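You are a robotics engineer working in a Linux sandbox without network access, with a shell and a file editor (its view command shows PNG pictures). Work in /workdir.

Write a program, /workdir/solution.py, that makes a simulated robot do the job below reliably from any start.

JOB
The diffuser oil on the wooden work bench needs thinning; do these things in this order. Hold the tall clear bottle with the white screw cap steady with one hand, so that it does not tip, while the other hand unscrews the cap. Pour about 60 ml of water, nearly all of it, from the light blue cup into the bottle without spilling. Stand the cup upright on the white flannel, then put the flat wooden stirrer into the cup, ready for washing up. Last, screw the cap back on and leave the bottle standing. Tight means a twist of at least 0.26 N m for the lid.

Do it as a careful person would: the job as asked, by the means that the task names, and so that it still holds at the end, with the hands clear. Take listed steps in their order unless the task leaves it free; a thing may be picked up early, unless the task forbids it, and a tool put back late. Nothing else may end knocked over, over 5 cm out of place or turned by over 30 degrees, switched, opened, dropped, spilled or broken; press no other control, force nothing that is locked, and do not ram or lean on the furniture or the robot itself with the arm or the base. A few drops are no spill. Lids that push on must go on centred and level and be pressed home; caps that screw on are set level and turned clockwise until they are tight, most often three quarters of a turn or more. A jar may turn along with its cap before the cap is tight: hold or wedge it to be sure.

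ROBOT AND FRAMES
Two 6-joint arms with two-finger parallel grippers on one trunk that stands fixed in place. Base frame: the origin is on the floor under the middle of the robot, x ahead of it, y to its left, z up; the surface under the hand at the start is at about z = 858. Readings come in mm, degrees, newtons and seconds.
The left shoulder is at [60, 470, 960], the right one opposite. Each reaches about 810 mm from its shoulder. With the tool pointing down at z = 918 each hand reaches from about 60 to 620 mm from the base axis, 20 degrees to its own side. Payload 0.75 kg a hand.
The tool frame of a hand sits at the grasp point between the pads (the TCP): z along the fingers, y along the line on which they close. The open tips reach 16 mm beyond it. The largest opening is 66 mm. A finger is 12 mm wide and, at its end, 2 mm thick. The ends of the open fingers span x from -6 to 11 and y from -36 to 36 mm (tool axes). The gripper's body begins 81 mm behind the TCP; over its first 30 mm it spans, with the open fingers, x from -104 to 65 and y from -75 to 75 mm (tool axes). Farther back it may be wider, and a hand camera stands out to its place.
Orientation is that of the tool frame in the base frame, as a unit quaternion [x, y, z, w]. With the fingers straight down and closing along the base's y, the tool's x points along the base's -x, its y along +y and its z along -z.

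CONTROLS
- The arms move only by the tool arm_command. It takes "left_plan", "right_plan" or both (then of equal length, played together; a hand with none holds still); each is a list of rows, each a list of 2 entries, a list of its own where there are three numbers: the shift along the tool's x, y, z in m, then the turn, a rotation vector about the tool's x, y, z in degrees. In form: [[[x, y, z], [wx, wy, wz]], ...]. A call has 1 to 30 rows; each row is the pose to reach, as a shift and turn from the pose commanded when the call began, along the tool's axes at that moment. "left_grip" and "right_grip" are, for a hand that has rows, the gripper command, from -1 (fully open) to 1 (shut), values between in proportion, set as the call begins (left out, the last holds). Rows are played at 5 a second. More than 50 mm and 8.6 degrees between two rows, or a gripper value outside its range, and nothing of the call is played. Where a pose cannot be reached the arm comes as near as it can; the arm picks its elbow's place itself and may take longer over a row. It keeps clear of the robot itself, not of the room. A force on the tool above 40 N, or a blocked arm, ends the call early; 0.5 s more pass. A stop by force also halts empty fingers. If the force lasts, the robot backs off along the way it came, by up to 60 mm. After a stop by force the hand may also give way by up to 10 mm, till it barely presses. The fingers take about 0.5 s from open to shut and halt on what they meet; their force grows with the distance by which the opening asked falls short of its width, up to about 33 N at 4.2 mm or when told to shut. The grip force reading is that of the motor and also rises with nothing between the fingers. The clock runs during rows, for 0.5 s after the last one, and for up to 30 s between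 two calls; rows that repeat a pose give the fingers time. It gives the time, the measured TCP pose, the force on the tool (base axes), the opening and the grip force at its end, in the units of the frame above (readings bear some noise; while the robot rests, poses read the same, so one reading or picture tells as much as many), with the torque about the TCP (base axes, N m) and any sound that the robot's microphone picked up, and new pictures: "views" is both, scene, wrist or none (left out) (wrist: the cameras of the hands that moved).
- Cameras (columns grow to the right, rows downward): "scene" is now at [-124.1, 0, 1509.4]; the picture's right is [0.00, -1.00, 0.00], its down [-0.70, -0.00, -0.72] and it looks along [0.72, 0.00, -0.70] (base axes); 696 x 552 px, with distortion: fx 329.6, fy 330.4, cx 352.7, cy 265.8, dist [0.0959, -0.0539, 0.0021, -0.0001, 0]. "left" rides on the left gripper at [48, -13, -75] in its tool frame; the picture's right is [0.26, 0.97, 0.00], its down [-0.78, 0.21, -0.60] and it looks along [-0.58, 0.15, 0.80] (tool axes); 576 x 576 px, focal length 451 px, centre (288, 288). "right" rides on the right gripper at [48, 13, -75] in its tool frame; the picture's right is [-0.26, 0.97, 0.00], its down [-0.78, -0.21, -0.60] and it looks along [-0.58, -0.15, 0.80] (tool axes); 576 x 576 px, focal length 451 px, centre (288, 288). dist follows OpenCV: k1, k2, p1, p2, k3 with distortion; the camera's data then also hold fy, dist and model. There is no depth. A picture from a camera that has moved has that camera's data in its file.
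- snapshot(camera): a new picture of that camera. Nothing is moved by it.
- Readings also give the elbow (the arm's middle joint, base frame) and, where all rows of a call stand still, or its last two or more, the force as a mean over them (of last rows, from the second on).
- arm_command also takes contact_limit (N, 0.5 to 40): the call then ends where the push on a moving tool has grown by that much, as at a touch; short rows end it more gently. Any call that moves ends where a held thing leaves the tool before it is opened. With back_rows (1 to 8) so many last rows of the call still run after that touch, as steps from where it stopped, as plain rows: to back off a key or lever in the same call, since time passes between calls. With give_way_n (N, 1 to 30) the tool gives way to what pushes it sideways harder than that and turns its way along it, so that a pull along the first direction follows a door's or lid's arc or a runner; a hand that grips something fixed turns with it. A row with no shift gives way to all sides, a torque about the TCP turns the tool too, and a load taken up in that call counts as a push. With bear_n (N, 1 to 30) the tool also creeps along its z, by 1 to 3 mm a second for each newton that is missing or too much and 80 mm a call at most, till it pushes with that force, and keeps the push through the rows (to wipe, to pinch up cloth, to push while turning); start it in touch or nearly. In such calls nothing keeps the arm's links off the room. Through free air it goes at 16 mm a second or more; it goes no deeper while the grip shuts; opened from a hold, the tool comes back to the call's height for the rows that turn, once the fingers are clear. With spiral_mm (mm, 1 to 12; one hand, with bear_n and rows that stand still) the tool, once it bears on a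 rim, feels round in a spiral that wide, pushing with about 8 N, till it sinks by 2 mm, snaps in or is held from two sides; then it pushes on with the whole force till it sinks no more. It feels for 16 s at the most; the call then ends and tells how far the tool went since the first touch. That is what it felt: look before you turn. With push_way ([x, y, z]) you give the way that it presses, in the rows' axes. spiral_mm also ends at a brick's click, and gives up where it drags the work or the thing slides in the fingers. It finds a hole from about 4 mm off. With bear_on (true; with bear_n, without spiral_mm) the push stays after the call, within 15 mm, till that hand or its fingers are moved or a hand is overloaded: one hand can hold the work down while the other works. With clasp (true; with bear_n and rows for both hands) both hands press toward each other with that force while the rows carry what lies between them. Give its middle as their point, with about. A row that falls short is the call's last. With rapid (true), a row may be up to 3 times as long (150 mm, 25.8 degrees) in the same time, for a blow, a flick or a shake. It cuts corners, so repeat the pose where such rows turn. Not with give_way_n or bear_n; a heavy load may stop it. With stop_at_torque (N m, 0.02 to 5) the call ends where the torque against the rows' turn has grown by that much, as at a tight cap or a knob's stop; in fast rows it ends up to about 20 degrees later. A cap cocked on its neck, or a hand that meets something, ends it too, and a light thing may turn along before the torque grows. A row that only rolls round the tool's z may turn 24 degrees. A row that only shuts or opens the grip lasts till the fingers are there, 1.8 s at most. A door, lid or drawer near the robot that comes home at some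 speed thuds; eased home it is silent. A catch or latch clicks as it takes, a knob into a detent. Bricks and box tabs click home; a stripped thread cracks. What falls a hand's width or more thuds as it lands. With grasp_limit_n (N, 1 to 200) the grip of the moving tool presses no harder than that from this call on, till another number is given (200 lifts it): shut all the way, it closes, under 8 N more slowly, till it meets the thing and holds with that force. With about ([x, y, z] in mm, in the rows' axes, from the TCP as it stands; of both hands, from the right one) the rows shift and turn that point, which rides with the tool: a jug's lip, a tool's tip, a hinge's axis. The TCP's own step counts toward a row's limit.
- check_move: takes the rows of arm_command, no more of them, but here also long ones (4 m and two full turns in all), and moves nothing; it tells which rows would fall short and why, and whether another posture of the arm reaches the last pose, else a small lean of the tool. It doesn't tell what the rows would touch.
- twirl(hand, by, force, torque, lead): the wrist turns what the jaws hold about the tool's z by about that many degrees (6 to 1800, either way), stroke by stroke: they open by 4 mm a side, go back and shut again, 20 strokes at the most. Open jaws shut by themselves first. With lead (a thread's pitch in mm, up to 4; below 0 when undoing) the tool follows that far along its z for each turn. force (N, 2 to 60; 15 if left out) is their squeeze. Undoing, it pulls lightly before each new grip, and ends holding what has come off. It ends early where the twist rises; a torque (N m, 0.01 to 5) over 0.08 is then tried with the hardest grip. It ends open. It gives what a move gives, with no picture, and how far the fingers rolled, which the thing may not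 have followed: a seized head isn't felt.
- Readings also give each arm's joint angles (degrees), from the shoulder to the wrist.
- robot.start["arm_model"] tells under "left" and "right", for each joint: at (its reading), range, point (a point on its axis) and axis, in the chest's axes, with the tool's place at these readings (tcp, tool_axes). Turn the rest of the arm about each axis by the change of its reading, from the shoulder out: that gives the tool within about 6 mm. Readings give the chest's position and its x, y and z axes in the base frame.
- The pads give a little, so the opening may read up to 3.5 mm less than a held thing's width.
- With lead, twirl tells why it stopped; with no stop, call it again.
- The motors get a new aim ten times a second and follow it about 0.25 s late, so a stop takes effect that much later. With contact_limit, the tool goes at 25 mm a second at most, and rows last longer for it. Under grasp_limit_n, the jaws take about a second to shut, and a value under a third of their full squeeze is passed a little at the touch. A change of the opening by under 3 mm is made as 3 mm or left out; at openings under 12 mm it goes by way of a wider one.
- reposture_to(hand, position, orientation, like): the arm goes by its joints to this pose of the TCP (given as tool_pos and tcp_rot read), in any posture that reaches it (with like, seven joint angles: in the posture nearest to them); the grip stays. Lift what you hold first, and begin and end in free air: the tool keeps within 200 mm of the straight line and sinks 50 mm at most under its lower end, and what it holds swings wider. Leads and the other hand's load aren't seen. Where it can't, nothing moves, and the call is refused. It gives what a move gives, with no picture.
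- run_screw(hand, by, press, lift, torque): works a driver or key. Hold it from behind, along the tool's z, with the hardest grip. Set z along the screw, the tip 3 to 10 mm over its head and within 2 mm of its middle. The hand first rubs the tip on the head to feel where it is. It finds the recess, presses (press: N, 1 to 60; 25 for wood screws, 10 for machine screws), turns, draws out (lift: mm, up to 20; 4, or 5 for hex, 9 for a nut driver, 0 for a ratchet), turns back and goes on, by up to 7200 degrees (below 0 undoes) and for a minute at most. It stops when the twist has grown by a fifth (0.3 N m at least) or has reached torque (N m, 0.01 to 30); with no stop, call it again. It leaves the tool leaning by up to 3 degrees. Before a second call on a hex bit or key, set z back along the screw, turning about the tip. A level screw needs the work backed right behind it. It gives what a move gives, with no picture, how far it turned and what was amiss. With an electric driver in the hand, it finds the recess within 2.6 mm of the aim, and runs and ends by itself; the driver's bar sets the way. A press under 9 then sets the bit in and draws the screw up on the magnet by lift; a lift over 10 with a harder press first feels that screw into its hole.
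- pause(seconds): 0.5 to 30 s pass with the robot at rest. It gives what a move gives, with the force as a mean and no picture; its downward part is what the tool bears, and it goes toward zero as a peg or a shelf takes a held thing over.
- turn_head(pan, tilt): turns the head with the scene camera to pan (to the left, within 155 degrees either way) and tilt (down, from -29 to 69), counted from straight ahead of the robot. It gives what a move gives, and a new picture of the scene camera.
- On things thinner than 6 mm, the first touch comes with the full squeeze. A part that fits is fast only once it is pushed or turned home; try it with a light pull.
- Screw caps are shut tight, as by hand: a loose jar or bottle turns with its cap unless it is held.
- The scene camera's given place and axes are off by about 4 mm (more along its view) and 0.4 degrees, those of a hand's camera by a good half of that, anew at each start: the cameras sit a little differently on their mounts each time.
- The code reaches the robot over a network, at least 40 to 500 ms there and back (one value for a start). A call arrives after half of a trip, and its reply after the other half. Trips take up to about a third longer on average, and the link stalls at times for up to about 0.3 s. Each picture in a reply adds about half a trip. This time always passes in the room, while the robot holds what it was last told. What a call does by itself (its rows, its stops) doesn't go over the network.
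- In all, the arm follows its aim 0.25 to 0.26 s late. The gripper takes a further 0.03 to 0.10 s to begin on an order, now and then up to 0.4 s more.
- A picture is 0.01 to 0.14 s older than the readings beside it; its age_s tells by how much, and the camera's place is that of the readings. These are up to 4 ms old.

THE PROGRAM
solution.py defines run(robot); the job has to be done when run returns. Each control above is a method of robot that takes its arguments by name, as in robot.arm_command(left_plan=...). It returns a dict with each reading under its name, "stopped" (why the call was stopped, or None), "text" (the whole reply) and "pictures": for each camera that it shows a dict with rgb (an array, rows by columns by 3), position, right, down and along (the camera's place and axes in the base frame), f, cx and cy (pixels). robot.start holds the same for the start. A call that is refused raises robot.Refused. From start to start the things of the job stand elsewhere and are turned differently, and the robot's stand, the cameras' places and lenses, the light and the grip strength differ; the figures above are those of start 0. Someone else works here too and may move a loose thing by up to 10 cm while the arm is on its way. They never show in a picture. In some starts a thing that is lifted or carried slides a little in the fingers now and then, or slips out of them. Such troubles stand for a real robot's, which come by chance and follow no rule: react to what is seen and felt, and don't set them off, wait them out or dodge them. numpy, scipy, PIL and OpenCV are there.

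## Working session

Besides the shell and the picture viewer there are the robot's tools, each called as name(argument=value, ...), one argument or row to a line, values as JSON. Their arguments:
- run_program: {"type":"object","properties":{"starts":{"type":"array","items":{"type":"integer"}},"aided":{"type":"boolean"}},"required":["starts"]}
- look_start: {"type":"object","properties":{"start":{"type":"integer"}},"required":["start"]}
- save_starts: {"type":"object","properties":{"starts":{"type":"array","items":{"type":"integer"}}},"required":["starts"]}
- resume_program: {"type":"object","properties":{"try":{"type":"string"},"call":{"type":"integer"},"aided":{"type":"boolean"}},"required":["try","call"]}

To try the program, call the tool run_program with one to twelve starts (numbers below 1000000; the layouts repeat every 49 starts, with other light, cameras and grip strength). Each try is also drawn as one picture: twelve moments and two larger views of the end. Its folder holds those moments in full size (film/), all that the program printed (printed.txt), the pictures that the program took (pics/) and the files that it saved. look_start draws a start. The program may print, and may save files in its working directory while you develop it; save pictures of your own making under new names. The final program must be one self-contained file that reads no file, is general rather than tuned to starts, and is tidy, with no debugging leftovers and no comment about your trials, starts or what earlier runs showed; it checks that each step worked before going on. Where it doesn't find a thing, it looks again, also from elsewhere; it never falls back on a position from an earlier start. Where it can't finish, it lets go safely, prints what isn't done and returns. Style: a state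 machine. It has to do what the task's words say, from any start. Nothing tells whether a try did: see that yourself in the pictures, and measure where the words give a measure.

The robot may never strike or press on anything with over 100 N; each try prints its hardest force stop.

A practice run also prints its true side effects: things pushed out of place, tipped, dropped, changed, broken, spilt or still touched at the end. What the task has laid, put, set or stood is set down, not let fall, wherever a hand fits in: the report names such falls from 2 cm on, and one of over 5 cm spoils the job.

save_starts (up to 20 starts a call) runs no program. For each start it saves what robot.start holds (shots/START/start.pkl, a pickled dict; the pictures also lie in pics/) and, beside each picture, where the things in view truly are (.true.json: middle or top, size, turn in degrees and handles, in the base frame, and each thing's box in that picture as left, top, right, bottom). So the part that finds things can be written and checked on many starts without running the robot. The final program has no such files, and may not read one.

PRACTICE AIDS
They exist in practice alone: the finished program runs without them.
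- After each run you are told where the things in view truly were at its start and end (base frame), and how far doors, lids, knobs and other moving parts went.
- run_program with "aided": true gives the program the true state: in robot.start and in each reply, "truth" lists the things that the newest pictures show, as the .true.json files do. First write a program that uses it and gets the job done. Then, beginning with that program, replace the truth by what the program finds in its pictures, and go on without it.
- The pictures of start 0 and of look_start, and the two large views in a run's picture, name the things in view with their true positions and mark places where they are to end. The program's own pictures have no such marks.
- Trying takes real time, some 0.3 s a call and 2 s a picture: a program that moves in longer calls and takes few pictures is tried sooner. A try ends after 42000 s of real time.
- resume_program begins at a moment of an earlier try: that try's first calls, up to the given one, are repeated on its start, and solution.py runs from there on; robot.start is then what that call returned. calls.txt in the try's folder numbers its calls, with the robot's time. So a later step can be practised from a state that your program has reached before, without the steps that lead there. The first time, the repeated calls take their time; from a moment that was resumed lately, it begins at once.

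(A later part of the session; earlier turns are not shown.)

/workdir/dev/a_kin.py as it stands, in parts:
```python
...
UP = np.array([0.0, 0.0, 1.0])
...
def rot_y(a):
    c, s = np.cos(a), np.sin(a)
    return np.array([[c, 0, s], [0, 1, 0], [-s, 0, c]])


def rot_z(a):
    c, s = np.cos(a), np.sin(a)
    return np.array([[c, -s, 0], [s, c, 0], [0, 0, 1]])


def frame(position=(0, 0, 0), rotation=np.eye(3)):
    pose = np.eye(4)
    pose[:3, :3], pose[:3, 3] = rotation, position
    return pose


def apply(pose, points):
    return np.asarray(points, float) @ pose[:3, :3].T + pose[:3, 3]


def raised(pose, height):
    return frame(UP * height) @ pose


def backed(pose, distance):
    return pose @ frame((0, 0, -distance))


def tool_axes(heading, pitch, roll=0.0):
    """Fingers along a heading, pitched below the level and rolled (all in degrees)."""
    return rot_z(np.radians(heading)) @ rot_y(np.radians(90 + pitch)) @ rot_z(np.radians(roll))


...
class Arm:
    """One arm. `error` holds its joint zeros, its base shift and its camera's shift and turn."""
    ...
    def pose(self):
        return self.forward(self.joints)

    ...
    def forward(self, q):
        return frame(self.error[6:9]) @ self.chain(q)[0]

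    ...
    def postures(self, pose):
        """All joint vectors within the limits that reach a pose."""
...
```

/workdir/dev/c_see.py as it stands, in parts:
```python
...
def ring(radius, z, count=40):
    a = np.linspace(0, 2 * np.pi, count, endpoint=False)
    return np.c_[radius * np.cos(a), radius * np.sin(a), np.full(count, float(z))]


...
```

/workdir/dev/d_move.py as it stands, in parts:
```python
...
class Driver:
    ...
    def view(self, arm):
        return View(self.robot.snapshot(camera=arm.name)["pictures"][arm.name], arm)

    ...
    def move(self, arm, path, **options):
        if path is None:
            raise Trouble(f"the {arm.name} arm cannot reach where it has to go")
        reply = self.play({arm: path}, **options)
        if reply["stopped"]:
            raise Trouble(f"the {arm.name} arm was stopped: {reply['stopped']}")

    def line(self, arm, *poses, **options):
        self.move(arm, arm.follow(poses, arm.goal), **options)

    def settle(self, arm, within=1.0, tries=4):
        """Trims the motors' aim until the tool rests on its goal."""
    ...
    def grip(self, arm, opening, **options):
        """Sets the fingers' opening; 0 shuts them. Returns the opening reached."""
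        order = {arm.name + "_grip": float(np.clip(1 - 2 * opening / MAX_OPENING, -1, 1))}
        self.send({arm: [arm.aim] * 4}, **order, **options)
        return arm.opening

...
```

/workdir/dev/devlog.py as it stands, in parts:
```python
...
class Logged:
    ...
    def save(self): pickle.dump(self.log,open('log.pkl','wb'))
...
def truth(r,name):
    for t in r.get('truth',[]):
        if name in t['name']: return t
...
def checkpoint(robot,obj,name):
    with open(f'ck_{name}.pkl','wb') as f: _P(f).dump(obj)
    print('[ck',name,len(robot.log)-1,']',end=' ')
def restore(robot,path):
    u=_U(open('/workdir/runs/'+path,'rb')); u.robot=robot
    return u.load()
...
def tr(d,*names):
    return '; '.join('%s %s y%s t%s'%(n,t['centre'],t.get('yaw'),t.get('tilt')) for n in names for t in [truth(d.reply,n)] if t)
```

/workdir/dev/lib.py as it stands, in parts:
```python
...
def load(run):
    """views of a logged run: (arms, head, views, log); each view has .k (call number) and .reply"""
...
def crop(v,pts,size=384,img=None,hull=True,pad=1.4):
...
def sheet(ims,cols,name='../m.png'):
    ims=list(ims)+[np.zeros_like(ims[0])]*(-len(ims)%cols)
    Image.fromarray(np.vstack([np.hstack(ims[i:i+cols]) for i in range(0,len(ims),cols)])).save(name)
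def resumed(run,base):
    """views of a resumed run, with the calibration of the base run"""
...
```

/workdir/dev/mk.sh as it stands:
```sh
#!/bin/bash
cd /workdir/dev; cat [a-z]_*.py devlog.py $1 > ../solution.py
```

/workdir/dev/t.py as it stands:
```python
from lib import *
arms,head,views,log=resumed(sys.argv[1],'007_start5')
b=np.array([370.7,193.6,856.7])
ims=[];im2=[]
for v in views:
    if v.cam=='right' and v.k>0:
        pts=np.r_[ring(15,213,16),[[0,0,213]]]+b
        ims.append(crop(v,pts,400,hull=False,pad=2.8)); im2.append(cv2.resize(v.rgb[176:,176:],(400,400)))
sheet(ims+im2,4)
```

View /workdir/m.png

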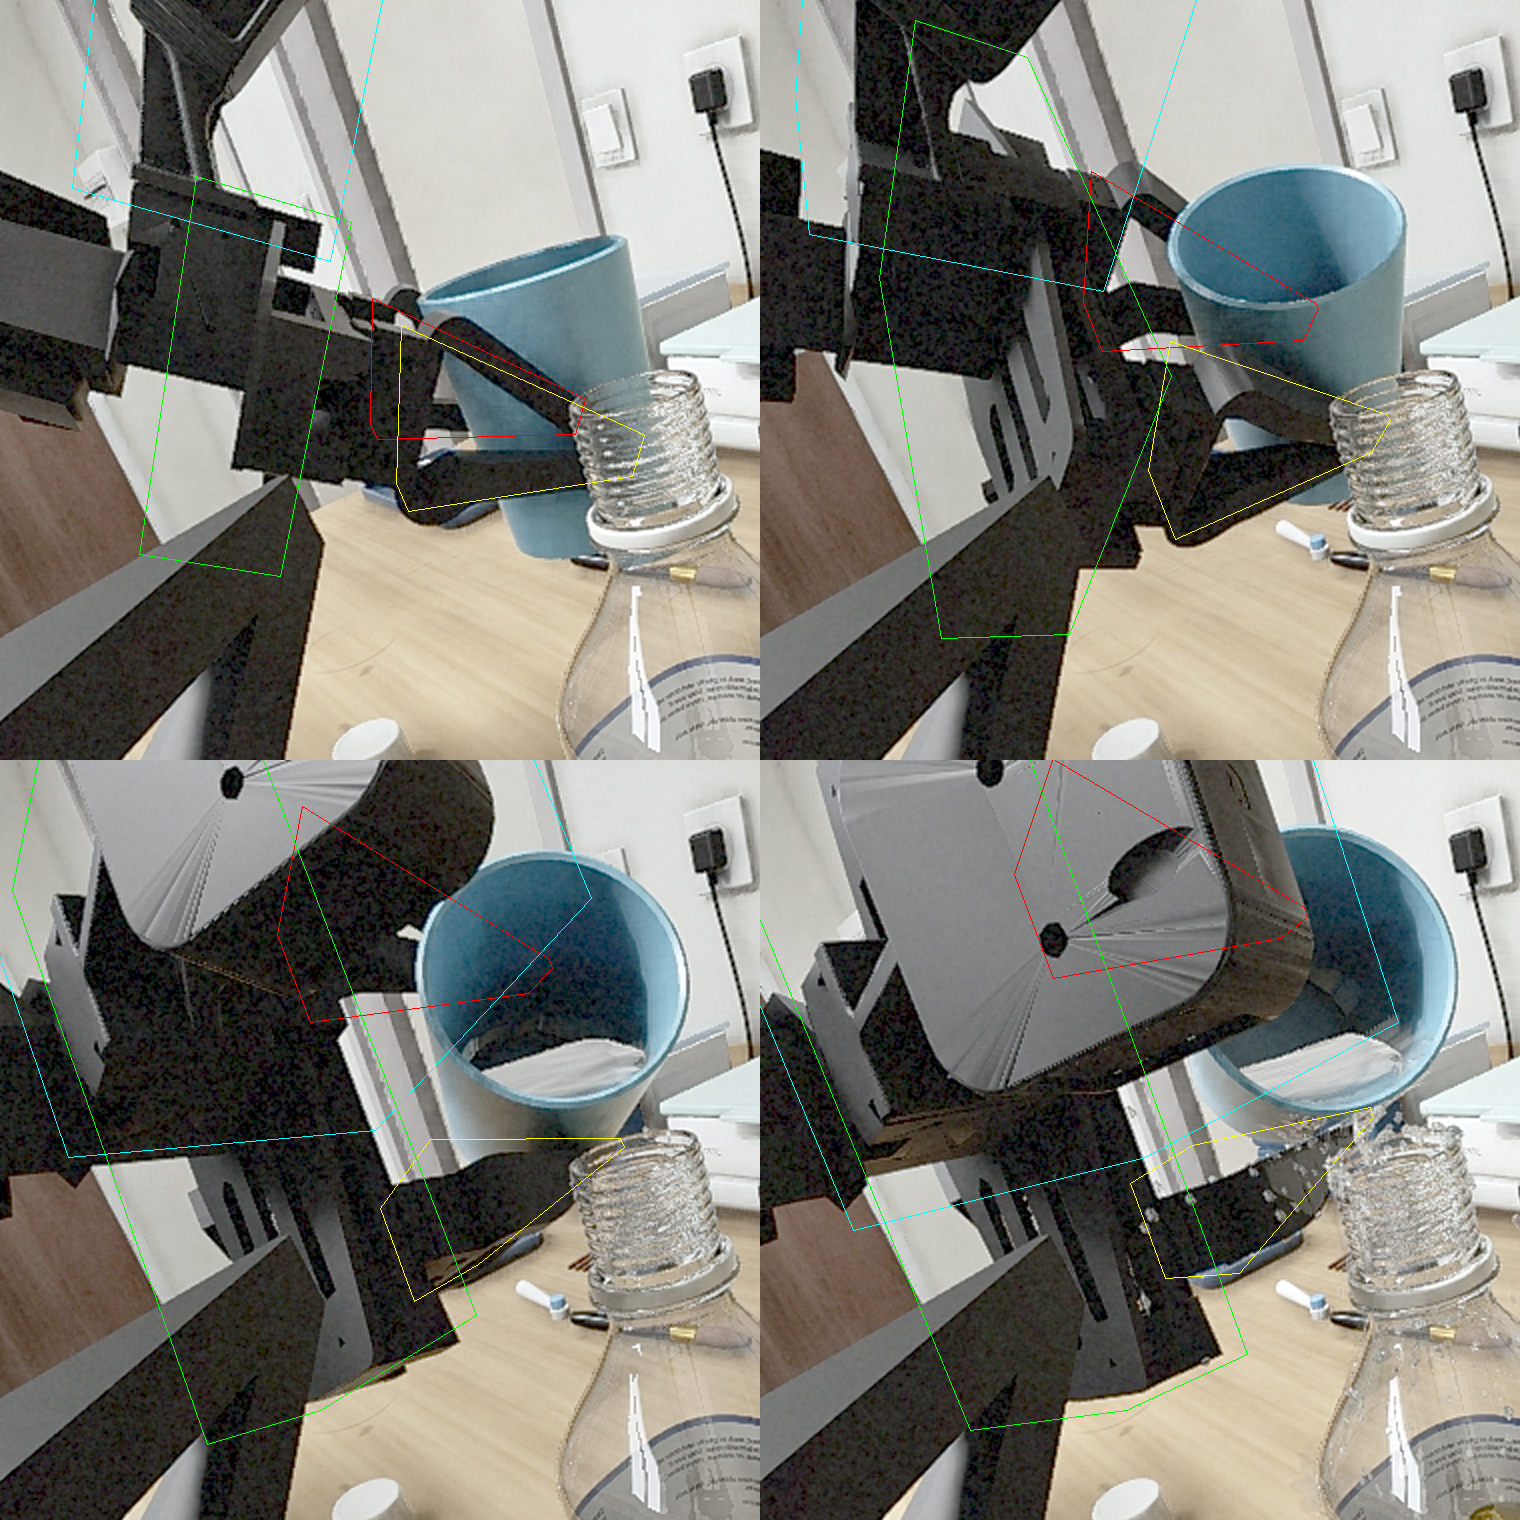

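```bash
cd /workdir/dev; cat > t2.py <<'EOF'
from lib import *
F=np.array([[-6.5,0,16],[6.5,0,16],[-6.5,3,16],[6.5,3,16],[-14,19,-20],[18,19,-20],[-24,0,-50],[28,0,-48],[-24,30,-50],[28,30,-48],[-20,31,-81],[22,31,-81],[-20,0,-81],[22,0,-81]])
pts=np.concatenate([np.linspace(a,b,12) for a,b in itertools.combinations(F,2)])
def cup(P,u,t,a): return frame(P,rot_z(np.radians(u))@rot_y(np.radians(t)))@frame((-32.7,0,-85.5),rot_z(np.radians(-a)))
for z,pitch in ((35,32),(28,32),(28,25),(28,40),(22,35)):
  o=''
  for a in (-90,-75,-60,-45,-30):
    hold=frame(UP*z,tool_axes(0,pitch)); m=[]
    for t in range(50,105,5):
        up=2+np.clip(17*np.tan(np.radians(86.4-t)),0,30)
        T=cup([2,0,213+up],0,t,a)@hold
        p=apply(T,np.concatenate([(pts+[0,29,0])*[1,s,1] for s in (1,-1)]))
        r=np.hypot(p[:,0],p[:,1])-np.interp(p[:,2],[110,156,170,179,180,186,187,213],[45,27,16,16,20,20,17,17])
        m.append(np.where(p[:,2]>213,np.hypot(np.maximum(r,0),p[:,2]-213),r).min())
    o+=' a%d %.0f'%(a,min(m))
  print(z,pitch,o)
# volume against tilt
x,y,z=np.meshgrid(np.arange(-31,31,.5)+.25,np.arange(-31,31,.5)+.25,np.arange(3,85.5,.5)+.25)
ins=np.hypot(x,y)<24.8+5.4*z/85.5; x,z=x[ins],z[ins]
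print([(t,round(((z-85.5)*np.cos(np.radians(t))-(x-30.2)*np.sin(np.radians(t))<0).sum()/8000)) for t in range(44,88,3)])
print([(h,round((z<h).sum()/8000)) for h in range(24,46,3)])
EOF
python3 t2.py
```

```text
35 32  a-90 -5 a-75 5 a-60 14 a-45 21 a-30 27
28 32  a-90 -1 a-75 9 a-60 18 a-45 26 a-30 32
28 25  a-90 2 a-75 11 a-60 19 a-45 25 a-30 31
28 40  a-90 -5 a-75 6 a-60 16 a-45 24 a-30 30
22 35  a-90 0 a-75 11 a-60 21 a-45 29 a-30 34
[(44, 121), (47, 114), (50, 105), (53, 96), (56, 86), (59, 74), (62, 63), (65, 52), (68, 42), (71, 32), (74, 23), (77, 15), (80, 9), (83, 3), (86, 0)]
[(24, 43), (27, 50), (30, 57), (33, 63), (36, 70), (39, 77), (42, 84), (45, 91)]
```

```bash
cd /workdir/dev; cat > t2.py <<'EOF'
from lib import *
st=pickle.load(open('/workdir/shots/5/start.pkl','rb')); L=Arm('left',st)
b=np.array([370.2,194,858.])
hold=frame(UP*35,tool_axes(0,32))
def cup(P,u,t,a): return frame(P,rot_z(np.radians(u))@rot_y(np.radians(t)))@frame((-32.7,0,-85.5),rot_z(np.radians(-a)))
for h in (-15,5):
  for t in (0,30,60,100):
    print(h,t,[np.degrees(q) for q in L.postures(cup(b+UP*222,h-60,t,-60)@hold)])
EOF
python3 t2.py
cat > exp9.py <<'EOF'
def run(robot):
    robot=Logged(robot)
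    try:
        d,hold=restore(robot,'012_start5/ck_a.pkl'); L,R=d.arms.values()
        b=np.array([371.2,193.6,856.7]); fwd,gap,spin,side=eval(open('/workdir/dev/par.txt').read())
        def cup(P,u,t,a=-60): return frame(P,rot_z(np.radians(u))@rot_y(np.radians(t)))@frame((-32.7,0,-85.5),rot_z(np.radians(-a)))
        u=-60; U=np.array([np.cos(np.radians(u)),np.sin(np.radians(u)),0])
        def P(t): 
            f=np.interp(t,[0,30,48,62,70],[-45,-24,fwd[0],fwd[0],fwd[1]])
            up=gap+np.clip((f+15)*np.tan(np.radians(86.4-max(t,30))),0,30)+np.interp(t,[0,40,52],[20,4,0])
            return cup(b+UP*(213+up)+U*f+np.cross(UP,U)*side,u,t)@hold
        d.line(L,raised(P(0),10),P(0))
        d.line(L,*[P(x) for x in np.linspace(0,50,12)[1:]],spin=15); d.settle(L,0.7); d.view(R); print(L.pose[:3,3]-P(50)[:3,3])
        d.line(L,*[P(x) for x in np.linspace(50,76,14)[1:]],spin=spin);  d.view(R); print(L.pose[:3,3]-P(76)[:3,3])
        d.line(L,*[P(x) for x in np.linspace(76,100,8)[1:]],spin=spin); d.view(R)
        d.line(L,*[P(x) for x in np.linspace(100,0,12)[1:]]); d.view(R)
    finally: robot.save()
EOF
echo "(2,0),2.5,6,0" > par.txt; ./mk.sh exp9.py; sed -i 's/370.7,193.6/371.2,193.6/' t.py
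```

```text
-15 0 [array([ 55.4, -16.4, 131.9, -70. ,  35.8,  90.1]), array([ 55.4, -16.4, 131.9, 110. , -35.8, -89.9])]
-15 30 [array([ 58.3, -12.1, 117.4, -50. ,  61.7,  49.5]), array([  58.3,  -12.1,  117.4,  130. ,  -61.7, -130.5])]
-15 60 [array([ 61.3,  -1.8, 101.8, -50.6,  87.4,  25.4]), array([  61.3,   -1.8,  101.8,  129.4,  -87.4, -154.6])]
-15 100 [array([ 64. ,  14.6,  84.8, -64.7, 112.7,  -6.2])]
5 0 [array([ 65. ,  -7.4, 123. , -66.1,  60.6, 103.5]), array([ 65. ,  -7.4, 123. , 113.9, -60.6, -76.5])]
5 30 [array([ 63.7,  -3. , 107.7, -48.7,  80.8,  65.8]), array([  63.7,   -3. ,  107.7,  131.3,  -80.8, -114.2])]
5 60 [array([ 62.4,   7.7,  90. , -46.1, 104.6,  37.5])]
5 100 []
```

resume_program(
  try="012_start5",
  call=127,
)

```text
start 5: the program crashed; ended at 239 s after 7 calls; force stops 0; side effects: beaker tipped; beaker is still touched; picture: runs/015_start5/film.png
truly, at the start (base frame, mm): diffuser oil bottle middle [371.0, 190.0, 963.0], turned 6.0 degrees; soaking beaker middle [455.0, 384.0, 899.0], turned -44.0 degrees; face flannel middle [366.0, -175.0, 859.0], its own corners [[288.0, -92.0, 859.0], [283.0, -249.0, 859.0], [440.0, -257.0, 859.0], [445.0, -99.0, 859.0]], 100% lying open; wooden stirrer middle [304.0, 262.0, 859.0], turned -90.0 degrees; lid middle [371.0, 190.0, 1058.0], turned 6.0 degrees; stud press lever middle [602.0, -303.0, 1084.0], turned to -0.0 degrees (shut 0.0, open 32.0); make-up brush middle [554.0, 459.0, 863.0], turned -78.0 degrees; spare brush head middle [549.0, 584.0, 864.0], turned -100.0 degrees; leather tab middle [538.0, -343.0, 861.0], turned -102.0 degrees; rechargeable battery middle [569.0, 311.0, 867.0], turned -90.0 degrees; hot towel cabinet door middle [697.0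, -549.0, 987.0], turned to 0.0 degrees (shut 0.0, open 88.0); sponge middle [627.0, -403.0, 873.0]; stud press ram middle [668.0, -304.0, 973.0], slid to 0.0 (shut 0.0, open 37.0); leather tab middle [538.0, -243.0, 861.0], turned -82.0 degrees
truly, at the end (base frame, mm): diffuser oil bottle middle [370.0, 193.0, 963.0], turned 8.0 degrees; soaking beaker middle [345.0, 238.0, 1084.0], turned 2.0 degrees; face flannel middle [366.0, -175.0, 859.0], its own corners [[288.0, -92.0, 859.0], [283.0, -249.0, 859.0], [440.0, -257.0, 859.0], [445.0, -99.0, 859.0]], 100% lying open; wooden stirrer middle [304.0, 262.0, 859.0], turned -90.0 degrees; lid middle [331.0, 427.0, 871.0], turned 128.0 degrees; rechargeable battery middle [569.0, 251.0, 867.0], turned -90.0 degrees; rechargeable battery middle [569.0, 221.0, 867.0], turned -90.0 degrees; rechargeable battery middle [569.0, 283.0, 867.0], turned -90.0 degrees; battery tray middle [569.0, 267.0, 862.0], turned -90.0 degrees; rechargeable battery middle [569.0, 311.0, 867.0], turned -90.0 degrees; laundry tag middle [559.0, 137.0, 857.0], turned -85.0 degrees; electric toothbrush power button middle [583.0, 27.0, 956.0], slid to -0.0 (shut 0.0, open 3.0); electric toothbrush middle [598.0, 27.0, 964.0], turned -90.0 degrees; salt scoop middle [646.0, 206.0, 871.0], turned -90.0 degrees; make-up brush middle [554.0, 459.0, 863.0], turned -78.0 degrees; laundry stamp middle [649.0, 356.0, 895.0], turned -90.0 degrees
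truly, parts that move: stud press lever turns from 0 (shut) to 32 (open) degrees: -0 at the start, -0 to -0 on the way, -0 at the end; hot towel cabinet door turns from 0 (shut) to 88 (open) degrees: 0 at the start, 0 to 0 on the way, 0 at the end; stud press ram slides from 0 (shut) to 37 (open) mm: 0 at the start, 0 to 0 on the way, 0 at the end; electric toothbrush power button slides from 0 (shut) to 3 (open) mm: -0 at the start, -0 to -0 on the way, -0 at the end
[0.3 0.1 1.4]
Traceback (most recent call last):
  File "solution.py", line 638, in run
    d.line(L,*[P(x) for x in np.linspace(50,76,14)[1:]],spin=spin);  d.view(R); print(L.pose[:3,3]-P(76)[:3,3])
    ~~~~~~^^^^^^^^^^^^^^^^^^^^^^^^^^^^^^^^^^^^^^^^^^^^^^^^^^^^^^^^
  File "solution.py", line 550, in line
    self.move(arm, arm.follow(poses, arm.goal), **options)
    ~~~~~~~~~^^^^^^^^^^^^^^^^^^^^^^^^^^^^^^^^^^^^^^^^^^^^^
  File "solution.py", line 544, in move
    raise Trouble(f"the {arm.name} arm cannot reach where it has to go")
<run_path>.Trouble: the left arm cannot reach where it has to go
```

```bash
cd /workdir/dev; python3 t.py 015_start5
```

```text
(no output)
```

View /workdir/m.png

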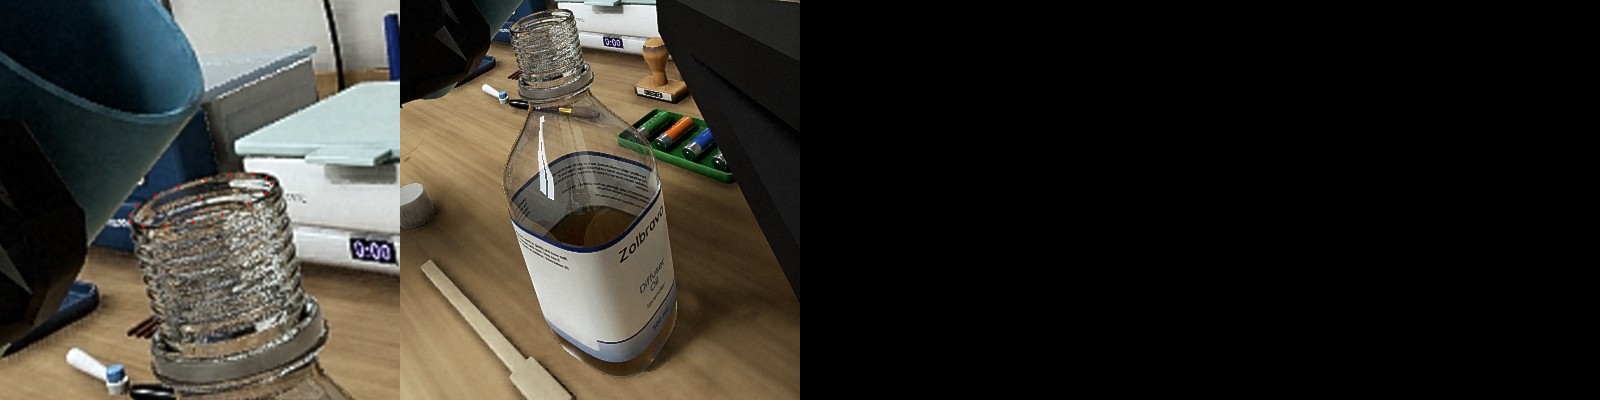

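```bash
cd /workdir/dev; sed -i 's/for h in (-15,5)/for h in (-35,-42)/' t2.py; python3 t2.py; sed -i 's/u=-60;/u=-100;/' exp9.py; ./mk.sh exp9.py
```

```text
-35 0 [array([ 40. , -19.5, 134.6, -31.1,   8.2,  33.5]), array([  40. ,  -19.5,  134.6,  148.9,   -8.2, -146.5])]
-35 30 [array([ 48. , -17.8, 122.7, -40.9,  40.6,  22.8]), array([  48. ,  -17.8,  122.7,  139.1,  -40.6, -157.2])]
-35 60 [array([ 56.8, -10. , 110.8, -51.9,  68. ,  10.6]), array([  56.8,  -10. ,  110.8,  128.1,  -68. , -169.4])]
-35 100 [array([ 65. ,   4. ,  99.2, -69.4,  94. , -10.1]), array([ 65. ,   4. ,  99.2, 110.6, -94. , 169.9])]
-42 0 [array([ 34.3, -18.7, 133.9,  43. ,   9.6, -46.7]), array([  34.3,  -18.7,  133.9, -137. ,   -9.6,  133.3])]
-42 30 [array([ 43.5, -18.5, 123.3, -32. ,  34.1,   8. ])]
-42 60 [array([ 54.2, -12.2, 113.1, -50.9,  60.7,   4.2])]
-42 100 [array([ 64.6,   0.4, 103.7, -71.2,  86.9, -11.6]), array([ 64.6,   0.4, 103.7, 108.8, -86.9, 168.4])]
```

```bash
cd /workdir/dev; sed -i 's/u=-100;/u=-88;/; s/d.line(L,raised(P(0),10),P(0))/d.line(L,frame((0,40,0))@L.pose); d.move(L,np.linspace(L.goal,L.postures(frame((0,20,60))@P(0))[0],20)); d.line(L,P(0))/' exp9.py; ./mk.sh exp9.py
```

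```text
(no output)
```

resume_program(
  try="012_start5",
  call=127,
)

```text
start 5: the program ran to its end; ended at 259 s after 15 calls; force stops 0; side effects: beaker is still touched; picture: runs/016_start5/film.png
truly, at the start (base frame, mm): diffuser oil bottle middle [371.0, 190.0, 963.0], turned 6.0 degrees; soaking beaker middle [455.0, 384.0, 899.0], turned -44.0 degrees; face flannel middle [366.0, -175.0, 859.0], its own corners [[288.0, -92.0, 859.0], [283.0, -249.0, 859.0], [440.0, -257.0, 859.0], [445.0, -99.0, 859.0]], 100% lying open; wooden stirrer middle [304.0, 262.0, 859.0], turned -90.0 degrees; lid middle [371.0, 190.0, 1058.0], turned 6.0 degrees; stud press lever middle [602.0, -303.0, 1084.0], turned to -0.0 degrees (shut 0.0, open 32.0); make-up brush middle [554.0, 459.0, 863.0], turned -78.0 degrees; spare brush head middle [549.0, 584.0, 864.0], turned -100.0 degrees; leather tab middle [538.0, -343.0, 861.0], turned -102.0 degrees; rechargeable battery middle [569.0, 311.0, 867.0], turned -90.0 degrees; hot towel cabinet door middle [697.0, -549.0, 987.0], turned to 0.0 degrees (shut 0.0, open 88.0); sponge middle [627.0, -403.0, 873.0]; stud press ram middle [668.0, -304.0, 973.0], slid to 0.0 (shut 0.0, open 37.0); leather tab middle [538.0, -243.0, 861.0], turned -82.0 degrees
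truly, at the end (base frame, mm): diffuser oil bottle middle [370.0, 193.0, 963.0], turned 8.0 degrees; soaking beaker middle [370.0, 270.0, 1051.0], turned -37.0 degrees; face flannel middle [366.0, -175.0, 859.0], its own corners [[288.0, -92.0, 859.0], [283.0, -249.0, 859.0], [440.0, -257.0, 859.0], [445.0, -99.0, 859.0]], 100% lying open; wooden stirrer middle [304.0, 262.0, 859.0], turned -90.0 degrees; lid middle [331.0, 427.0, 871.0], turned 128.0 degrees; rechargeable battery middle [569.0, 283.0, 867.0], turned -90.0 degrees; rechargeable battery middle [569.0, 251.0, 867.0], turned -90.0 degrees; rechargeable battery middle [569.0, 311.0, 867.0], turned -90.0 degrees; rechargeable battery middle [569.0, 221.0, 867.0], turned -90.0 degrees; battery tray middle [569.0, 267.0, 862.0], turned -90.0 degrees; laundry tag middle [559.0, 137.0, 857.0], turned -85.0 degrees; make-up brush middle [554.0, 459.0, 863.0], turned -78.0 degrees; salt scoop middle [646.0, 206.0, 871.0], turned -90.0 degrees; electric toothbrush power button middle [583.0, 27.0, 956.0], slid to -0.0 (shut 0.0, open 3.0); laundry stamp middle [649.0, 356.0, 895.0], turned -90.0 degrees; electric toothbrush middle [598.0, 27.0, 964.0], turned -90.0 degrees
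truly, parts that move: stud press lever turns from 0 (shut) to 32 (open) degrees: -0 at the start, -0 to -0 on the way, -0 at the end; hot towel cabinet door turns from 0 (shut) to 88 (open) degrees: 0 at the start, 0 to 0 on the way, 0 at the end; stud press ram slides from 0 (shut) to 37 (open) mm: 0 at the start, 0 to 0 on the way, 0 at the end; electric toothbrush power button slides from 0 (shut) to 3 (open) mm: -0 at the start, -0 to -0 on the way, -0 at the end
[0.7 0.2 0.2]
[-0.7 -0.1 -1.6]
```

```bash
cd /workdir/dev; python3 t.py 016_start5
```

```text
(no output)
```

View /workdir/m.png

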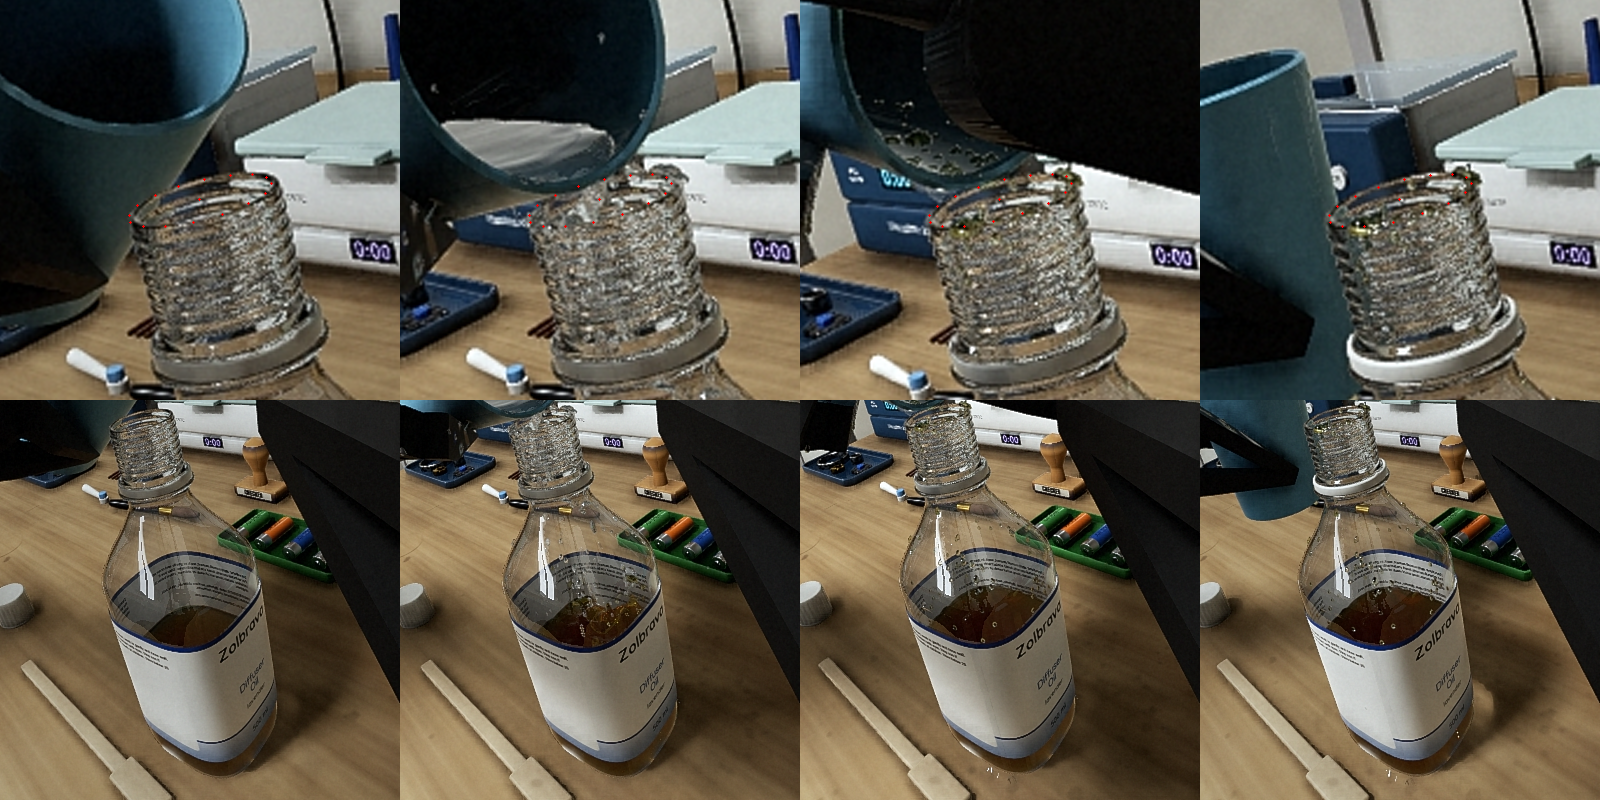

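```bash
cd /workdir/dev; echo "(2,0),3.5,6,3" > par.txt
```

```text
(no output)
```

resume_program(
  try="012_start5",
  call=127,
)

```text
start 5: the program ran to its end; ended at 259 s after 15 calls; force stops 0; side effects: beaker is still touched; picture: runs/017_start5/film.png
truly, at the start (base frame, mm): diffuser oil bottle middle [371.0, 190.0, 963.0], turned 6.0 degrees; soaking beaker middle [455.0, 384.0, 899.0], turned -44.0 degrees; face flannel middle [366.0, -175.0, 859.0], its own corners [[288.0, -92.0, 859.0], [283.0, -249.0, 859.0], [440.0, -257.0, 859.0], [445.0, -99.0, 859.0]], 100% lying open; wooden stirrer middle [304.0, 262.0, 859.0], turned -90.0 degrees; lid middle [371.0, 190.0, 1058.0], turned 6.0 degrees; stud press lever middle [602.0, -303.0, 1084.0], turned to -0.0 degrees (shut 0.0, open 32.0); make-up brush middle [554.0, 459.0, 863.0], turned -78.0 degrees; spare brush head middle [549.0, 584.0, 864.0], turned -100.0 degrees; leather tab middle [538.0, -343.0, 861.0], turned -102.0 degrees; rechargeable battery middle [569.0, 311.0, 867.0], turned -90.0 degrees; hot towel cabinet door middle [697.0, -549.0, 987.0], turned to 0.0 degrees (shut 0.0, open 88.0); sponge middle [627.0, -403.0, 873.0]; stud press ram middle [668.0, -304.0, 973.0], slid to 0.0 (shut 0.0, open 37.0); leather tab middle [538.0, -243.0, 861.0], turned -82.0 degrees
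truly, at the end (base frame, mm): diffuser oil bottle middle [370.0, 193.0, 963.0], turned 8.0 degrees; soaking beaker middle [373.0, 270.0, 1052.0], turned -37.0 degrees; face flannel middle [366.0, -175.0, 859.0], its own corners [[288.0, -92.0, 859.0], [283.0, -249.0, 859.0], [440.0, -257.0, 859.0], [445.0, -99.0, 859.0]], 100% lying open; wooden stirrer middle [304.0, 262.0, 859.0], turned -90.0 degrees; lid middle [331.0, 427.0, 871.0], turned 128.0 degrees; rechargeable battery middle [569.0, 283.0, 867.0], turned -90.0 degrees; rechargeable battery middle [569.0, 251.0, 867.0], turned -90.0 degrees; rechargeable battery middle [569.0, 311.0, 867.0], turned -90.0 degrees; rechargeable battery middle [569.0, 221.0, 867.0], turned -90.0 degrees; battery tray middle [569.0, 267.0, 862.0], turned -90.0 degrees; laundry tag middle [559.0, 137.0, 857.0], turned -85.0 degrees; make-up brush middle [554.0, 459.0, 863.0], turned -78.0 degrees; salt scoop middle [646.0, 206.0, 871.0], turned -90.0 degrees; laundry stamp middle [649.0, 356.0, 895.0], turned -90.0 degrees; electric toothbrush power button middle [583.0, 27.0, 956.0], slid to -0.0 (shut 0.0, open 3.0); electric toothbrush middle [598.0, 27.0, 964.0], turned -90.0 degrees
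truly, parts that move: stud press lever turns from 0 (shut) to 32 (open) degrees: -0 at the start, -0 to -0 on the way, -0 at the end; hot towel cabinet door turns from 0 (shut) to 88 (open) degrees: 0 at the start, 0 to 0 on the way, 0 at the end; stud press ram slides from 0 (shut) to 37 (open) mm: 0 at the start, 0 to 0 on the way, 0 at the end; electric toothbrush power button slides from 0 (shut) to 3 (open) mm: -0 at the start, -0 to -0 on the way, -0 at the end
[ 0.4 -0.4 -0.3]
[-1.  -0.5 -1.5]
```

```bash
cd /workdir/dev; echo "(5,3),3.5,6,0" > par.txt
```

```text
(no output)
```

resume_program(
  try="012_start5",
  call=127,
)

```text
start 5: the program ran to its end; ended at 259 s after 15 calls; force stops 0; side effects: beaker is still touched; picture: runs/018_start5/film.png
truly, at the start (base frame, mm): diffuser oil bottle middle [371.0, 190.0, 963.0], turned 6.0 degrees; soaking beaker middle [455.0, 384.0, 899.0], turned -44.0 degrees; face flannel middle [366.0, -175.0, 859.0], its own corners [[288.0, -92.0, 859.0], [283.0, -249.0, 859.0], [440.0, -257.0, 859.0], [445.0, -99.0, 859.0]], 100% lying open; wooden stirrer middle [304.0, 262.0, 859.0], turned -90.0 degrees; lid middle [371.0, 190.0, 1058.0], turned 6.0 degrees; stud press lever middle [602.0, -303.0, 1084.0], turned to -0.0 degrees (shut 0.0, open 32.0); make-up brush middle [554.0, 459.0, 863.0], turned -78.0 degrees; spare brush head middle [549.0, 584.0, 864.0], turned -100.0 degrees; leather tab middle [538.0, -343.0, 861.0], turned -102.0 degrees; rechargeable battery middle [569.0, 311.0, 867.0], turned -90.0 degrees; hot towel cabinet door middle [697.0, -549.0, 987.0], turned to 0.0 degrees (shut 0.0, open 88.0); sponge middle [627.0, -403.0, 873.0]; stud press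 ram middle [668.0, -304.0, 973.0], slid to 0.0 (shut 0.0, open 37.0); leather tab middle [538.0, -243.0, 861.0], turned -82.0 degrees
truly, at the end (base frame, mm): diffuser oil bottle middle [370.0, 193.0, 963.0], turned 8.0 degrees; soaking beaker middle [369.0, 270.0, 1052.0], turned -37.0 degrees; face flannel middle [366.0, -175.0, 859.0], its own corners [[288.0, -92.0, 859.0], [283.0, -249.0, 859.0], [440.0, -257.0, 859.0], [445.0, -99.0, 859.0]], 100% lying open; wooden stirrer middle [304.0, 262.0, 859.0], turned -90.0 degrees; lid middle [331.0, 427.0, 871.0], turned 128.0 degrees; rechargeable battery middle [569.0, 283.0, 867.0], turned -90.0 degrees; rechargeable battery middle [569.0, 251.0, 867.0], turned -90.0 degrees; rechargeable battery middle [569.0, 311.0, 867.0], turned -90.0 degrees; rechargeable battery middle [569.0, 221.0, 867.0], turned -90.0 degrees; battery tray middle [569.0, 267.0, 862.0], turned -90.0 degrees; laundry tag middle [559.0, 137.0, 857.0], turned -85.0 degrees; make-up brush middle [554.0, 459.0, 863.0], turned -78.0 degrees; electric toothbrush power button middle [583.0, 27.0, 956.0], slid to -0.0 (shut 0.0, open 3.0); salt scoop middle [646.0, 206.0, 871.0], turned -90.0 degrees; laundry stamp middle [649.0, 356.0, 895.0], turned -90.0 degrees; electric toothbrush middle [598.0, 27.0, 964.0], turned -90.0 degrees
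truly, parts that move: stud press lever turns from 0 (shut) to 32 (open) degrees: -0 at the start, -0 to -0 on the way, -0 at the end; hot towel cabinet door turns from 0 (shut) to 88 (open) degrees: 0 at the start, 0 to 0 on the way, 0 at the end; stud press ram slides from 0 (shut) to 37 (open) mm: 0 at the start, 0 to 0 on the way, 0 at the end; electric toothbrush power button slides from 0 (shut) to 3 (open) mm: -0 at the start, -0 to -0 on the way, -0 at the end
[-0.5 -1.9 -0.8]
[-1.   0.5 -2.2]
```

```bash
cd /workdir/dev; echo "(-1,-3),3.5,6,0" > par.txt
```

```text
(no output)
```

resume_program(
  try="012_start5",
  call=127,
)

```text
start 5: the program ran to its end; ended at 258 s after 14 calls; force stops 0; side effects: beaker is still touched; picture: runs/019_start5/film.png
truly, at the start (base frame, mm): diffuser oil bottle middle [371.0, 190.0, 963.0], turned 6.0 degrees; soaking beaker middle [455.0, 384.0, 899.0], turned -44.0 degrees; face flannel middle [366.0, -175.0, 859.0], its own corners [[288.0, -92.0, 859.0], [283.0, -249.0, 859.0], [440.0, -257.0, 859.0], [445.0, -99.0, 859.0]], 100% lying open; wooden stirrer middle [304.0, 262.0, 859.0], turned -90.0 degrees; lid middle [371.0, 190.0, 1058.0], turned 6.0 degrees; stud press lever middle [602.0, -303.0, 1084.0], turned to -0.0 degrees (shut 0.0, open 32.0); make-up brush middle [554.0, 459.0, 863.0], turned -78.0 degrees; spare brush head middle [549.0, 584.0, 864.0], turned -100.0 degrees; leather tab middle [538.0, -343.0, 861.0], turned -102.0 degrees; rechargeable battery middle [569.0, 311.0, 867.0], turned -90.0 degrees; hot towel cabinet door middle [697.0, -549.0, 987.0], turned to 0.0 degrees (shut 0.0, open 88.0); sponge middle [627.0, -403.0, 873.0]; stud press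 ram middle [668.0, -304.0, 973.0], slid to 0.0 (shut 0.0, open 37.0); leather tab middle [538.0, -243.0, 861.0], turned -82.0 degrees
truly, at the end (base frame, mm): diffuser oil bottle middle [370.0, 193.0, 963.0], turned 8.0 degrees; soaking beaker middle [369.0, 271.0, 1051.0], turned -37.0 degrees; face flannel middle [366.0, -175.0, 859.0], its own corners [[288.0, -92.0, 859.0], [283.0, -249.0, 859.0], [440.0, -257.0, 859.0], [445.0, -99.0, 859.0]], 100% lying open; wooden stirrer middle [304.0, 262.0, 859.0], turned -90.0 degrees; lid middle [331.0, 427.0, 871.0], turned 128.0 degrees; rechargeable battery middle [569.0, 283.0, 867.0], turned -90.0 degrees; rechargeable battery middle [569.0, 251.0, 867.0], turned -90.0 degrees; rechargeable battery middle [569.0, 311.0, 867.0], turned -90.0 degrees; rechargeable battery middle [569.0, 221.0, 867.0], turned -90.0 degrees; battery tray middle [569.0, 267.0, 862.0], turned -90.0 degrees; laundry tag middle [559.0, 137.0, 857.0], turned -85.0 degrees; make-up brush middle [554.0, 459.0, 863.0], turned -78.0 degrees; salt scoop middle [646.0, 206.0, 871.0], turned -90.0 degrees; electric toothbrush power button middle [583.0, 27.0, 956.0], slid to -0.0 (shut 0.0, open 3.0); laundry stamp middle [649.0, 356.0, 895.0], turned -90.0 degrees; electric toothbrush middle [598.0, 27.0, 964.0], turned -90.0 degrees
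truly, parts that move: stud press lever turns from 0 (shut) to 32 (open) degrees: -0 at the start, -0 to -0 on the way, -0 at the end; hot towel cabinet door turns from 0 (shut) to 88 (open) degrees: 0 at the start, 0 to 0 on the way, 0 at the end; stud press ram slides from 0 (shut) to 37 (open) mm: 0 at the start, 0 to 0 on the way, 0 at the end; electric toothbrush power button slides from 0 (shut) to 3 (open) mm: -0 at the start, -0 to -0 on the way, -0 at the end
[ 0.6 -0.3  0.2]
[-0.1 -1.4 -1. ]
```

```bash
cd /workdir/dev; echo "(1,-2),3.5,11,0" > par.txt
```

```text
(no output)
```

resume_program(
  try="012_start5",
  call=127,
)

```text
start 5: the program ran to its end; ended at 256 s after 15 calls; force stops 0; side effects: beaker is still touched; picture: runs/020_start5/film.png
truly, at the start (base frame, mm): diffuser oil bottle middle [371.0, 190.0, 963.0], turned 6.0 degrees; soaking beaker middle [455.0, 384.0, 899.0], turned -44.0 degrees; face flannel middle [366.0, -175.0, 859.0], its own corners [[288.0, -92.0, 859.0], [283.0, -249.0, 859.0], [440.0, -257.0, 859.0], [445.0, -99.0, 859.0]], 100% lying open; wooden stirrer middle [304.0, 262.0, 859.0], turned -90.0 degrees; lid middle [371.0, 190.0, 1058.0], turned 6.0 degrees; stud press lever middle [602.0, -303.0, 1084.0], turned to -0.0 degrees (shut 0.0, open 32.0); make-up brush middle [554.0, 459.0, 863.0], turned -78.0 degrees; spare brush head middle [549.0, 584.0, 864.0], turned -100.0 degrees; leather tab middle [538.0, -343.0, 861.0], turned -102.0 degrees; rechargeable battery middle [569.0, 311.0, 867.0], turned -90.0 degrees; hot towel cabinet door middle [697.0, -549.0, 987.0], turned to 0.0 degrees (shut 0.0, open 88.0); sponge middle [627.0, -403.0, 873.0]; stud press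 ram middle [668.0, -304.0, 973.0], slid to 0.0 (shut 0.0, open 37.0); leather tab middle [538.0, -243.0, 861.0], turned -82.0 degrees
truly, at the end (base frame, mm): diffuser oil bottle middle [370.0, 193.0, 963.0], turned 8.0 degrees; soaking beaker middle [369.0, 270.0, 1052.0], turned -37.0 degrees; face flannel middle [366.0, -175.0, 859.0], its own corners [[288.0, -92.0, 859.0], [283.0, -249.0, 859.0], [440.0, -257.0, 859.0], [445.0, -99.0, 859.0]], 100% lying open; wooden stirrer middle [304.0, 262.0, 859.0], turned -90.0 degrees; lid middle [331.0, 427.0, 871.0], turned 128.0 degrees; rechargeable battery middle [569.0, 283.0, 867.0], turned -90.0 degrees; rechargeable battery middle [569.0, 251.0, 867.0], turned -90.0 degrees; rechargeable battery middle [569.0, 311.0, 867.0], turned -90.0 degrees; rechargeable battery middle [569.0, 221.0, 867.0], turned -90.0 degrees; battery tray middle [569.0, 267.0, 862.0], turned -90.0 degrees; laundry tag middle [559.0, 137.0, 857.0], turned -85.0 degrees; make-up brush middle [554.0, 459.0, 863.0], turned -78.0 degrees; salt scoop middle [646.0, 206.0, 871.0], turned -90.0 degrees; electric toothbrush power button middle [583.0, 27.0, 956.0], slid to -0.0 (shut 0.0, open 3.0); laundry stamp middle [649.0, 356.0, 895.0], turned -90.0 degrees; electric toothbrush middle [598.0, 27.0, 964.0], turned -90.0 degrees
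truly, parts that move: stud press lever turns from 0 (shut) to 32 (open) degrees: -0 at the start, -0 to -0 on the way, -0 at the end; hot towel cabinet door turns from 0 (shut) to 88 (open) degrees: 0 at the start, 0 to 0 on the way, 0 at the end; stud press ram slides from 0 (shut) to 37 (open) mm: 0 at the start, 0 to 0 on the way, 0 at the end; electric toothbrush power button slides from 0 (shut) to 3 (open) mm: -0 at the start, -0 to -0 on the way, -0 at the end
[ 0.5 -0.1  0.8]
[-0.4 -0.3 -1.7]
```

```bash
cd /workdir/dev; cat > t.py <<'EOF'
from lib import *
b=np.array([371.2,193.6,856.7])
ims=[];im2=[]
for run in sys.argv[1:]:
    arms,head,views,log=resumed(run+'_start5','007_start5')
    vs=[v for v in views if v.cam=='right' and v.k>0]
    pts=np.r_[ring(15,213,16),[[0,0,213]]]+b
    ims.append(crop(vs[1],pts,400,hull=False,pad=2.8)); im2.append(cv2.resize(vs[-1].rgb[276:,226:526],(400,400)))
sheet(ims+im2,len(ims))
EOF
python3 t.py 017 018 019 020
```

```text
(no output)
```

View /workdir/m.png

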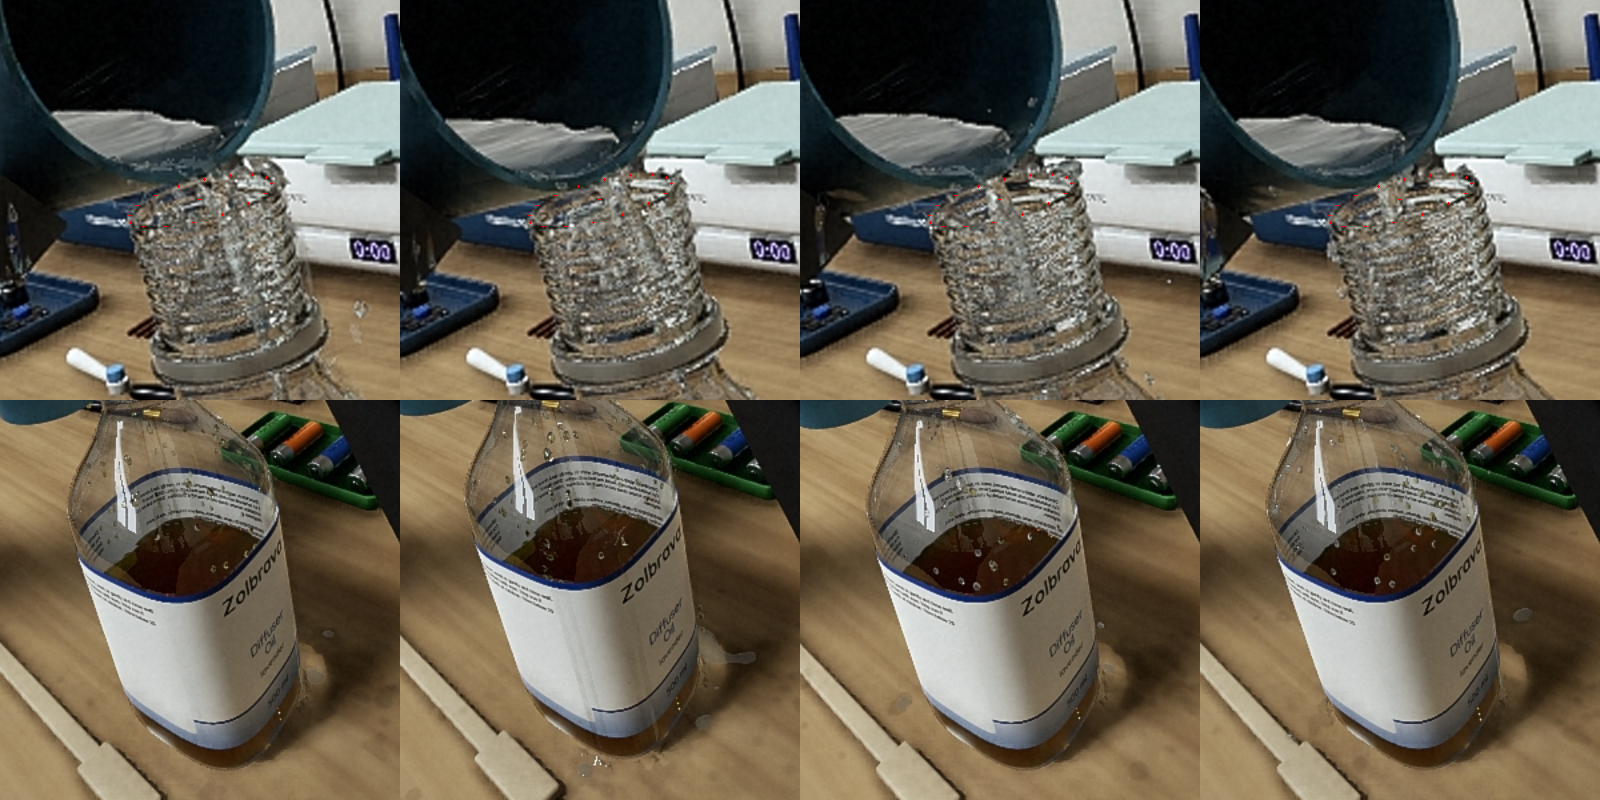

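```bash
cd /workdir/dev; cat > exp10.py <<'EOF'
def run(robot):
    robot=Logged(robot)
    try:
        d=restore(robot,'010_start5/ck_c.pkl'); L,R=d.arms.values()
        b=np.array([371.2,193.6,856.7]); c=np.array([331.7,428,856.7])
        def go(a,P):
            q=min(a.postures(P),key=lambda s:abs(s-a.goal).sum()+10*(s[4]<0))
            d.move(a,np.linspace(a.goal,q,20)); d.settle(a)
        G=frame(c+UP*20,tool_axes(-75,45))
        d.grip(L,58); go(L,raised(G,150)); d.line(L,backed(G,50)); d.view(L); d.line(L,G,speed=50); d.settle(L); d.view(L)
        d.grip(L,0); d.view(L); print(L.opening,tr(d,'lid')); d.line(L,raised(G,250)); d.view(L)
        H=backed(frame(b+UP*168,tool_axes(75,5,180)),4)
        go(R,raised(backed(H,80),60)); d.line(R,backed(H,70)); d.view(R); d.line(R,H,speed=50); d.settle(R); d.view(R)
        d.grip(R,0); print(R.opening,np.degrees(R.joints),tr(d,'bottle'))
        def C(h,z): return frame(b+UP*(z+20),tool_axes(h,45))
        d.line(L,C(-25,250),C(-25,218)); d.settle(L,.6); d.view(R); d.view(L); print(tr(d,'lid','bottle'))
        checkpoint(robot,d,'a')
        def st(s): r=d.reply; t=truth(r,'lid'); print(s,'M %.2f/%.2f Fz %.0f w %.1f'%(r['left_moment'][2],r['right_moment'][2],r['left_force'][2],L.opening),L.pose[:3,3]-b,'lag %.1f'%Rot.from_matrix(L.pose[:3,:3]@L.forward(L.goal)[:3,:3].T).as_rotvec(degrees=True)[2],t['centre'][2],t['yaw'],t['tilt'],truth(r,'bottle')['yaw'])
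        z=191; d.line(L,C(-25,z),speed=20); st('set'); d.view(R)
        for k in range(8):
            d.line(L,*[C(-25-90*u,z-u) for u in np.linspace(0,1,7)[1:]]); st(k); d.view(R); z=max(z-1,186.5)
            d.grip(L,52); d.line(L,C(-70,z),C(-25,z)); d.settle(L); d.grip(L,0)
    finally: robot.save()
EOF
./mk.sh exp10.py
```

```text
(no output)
```

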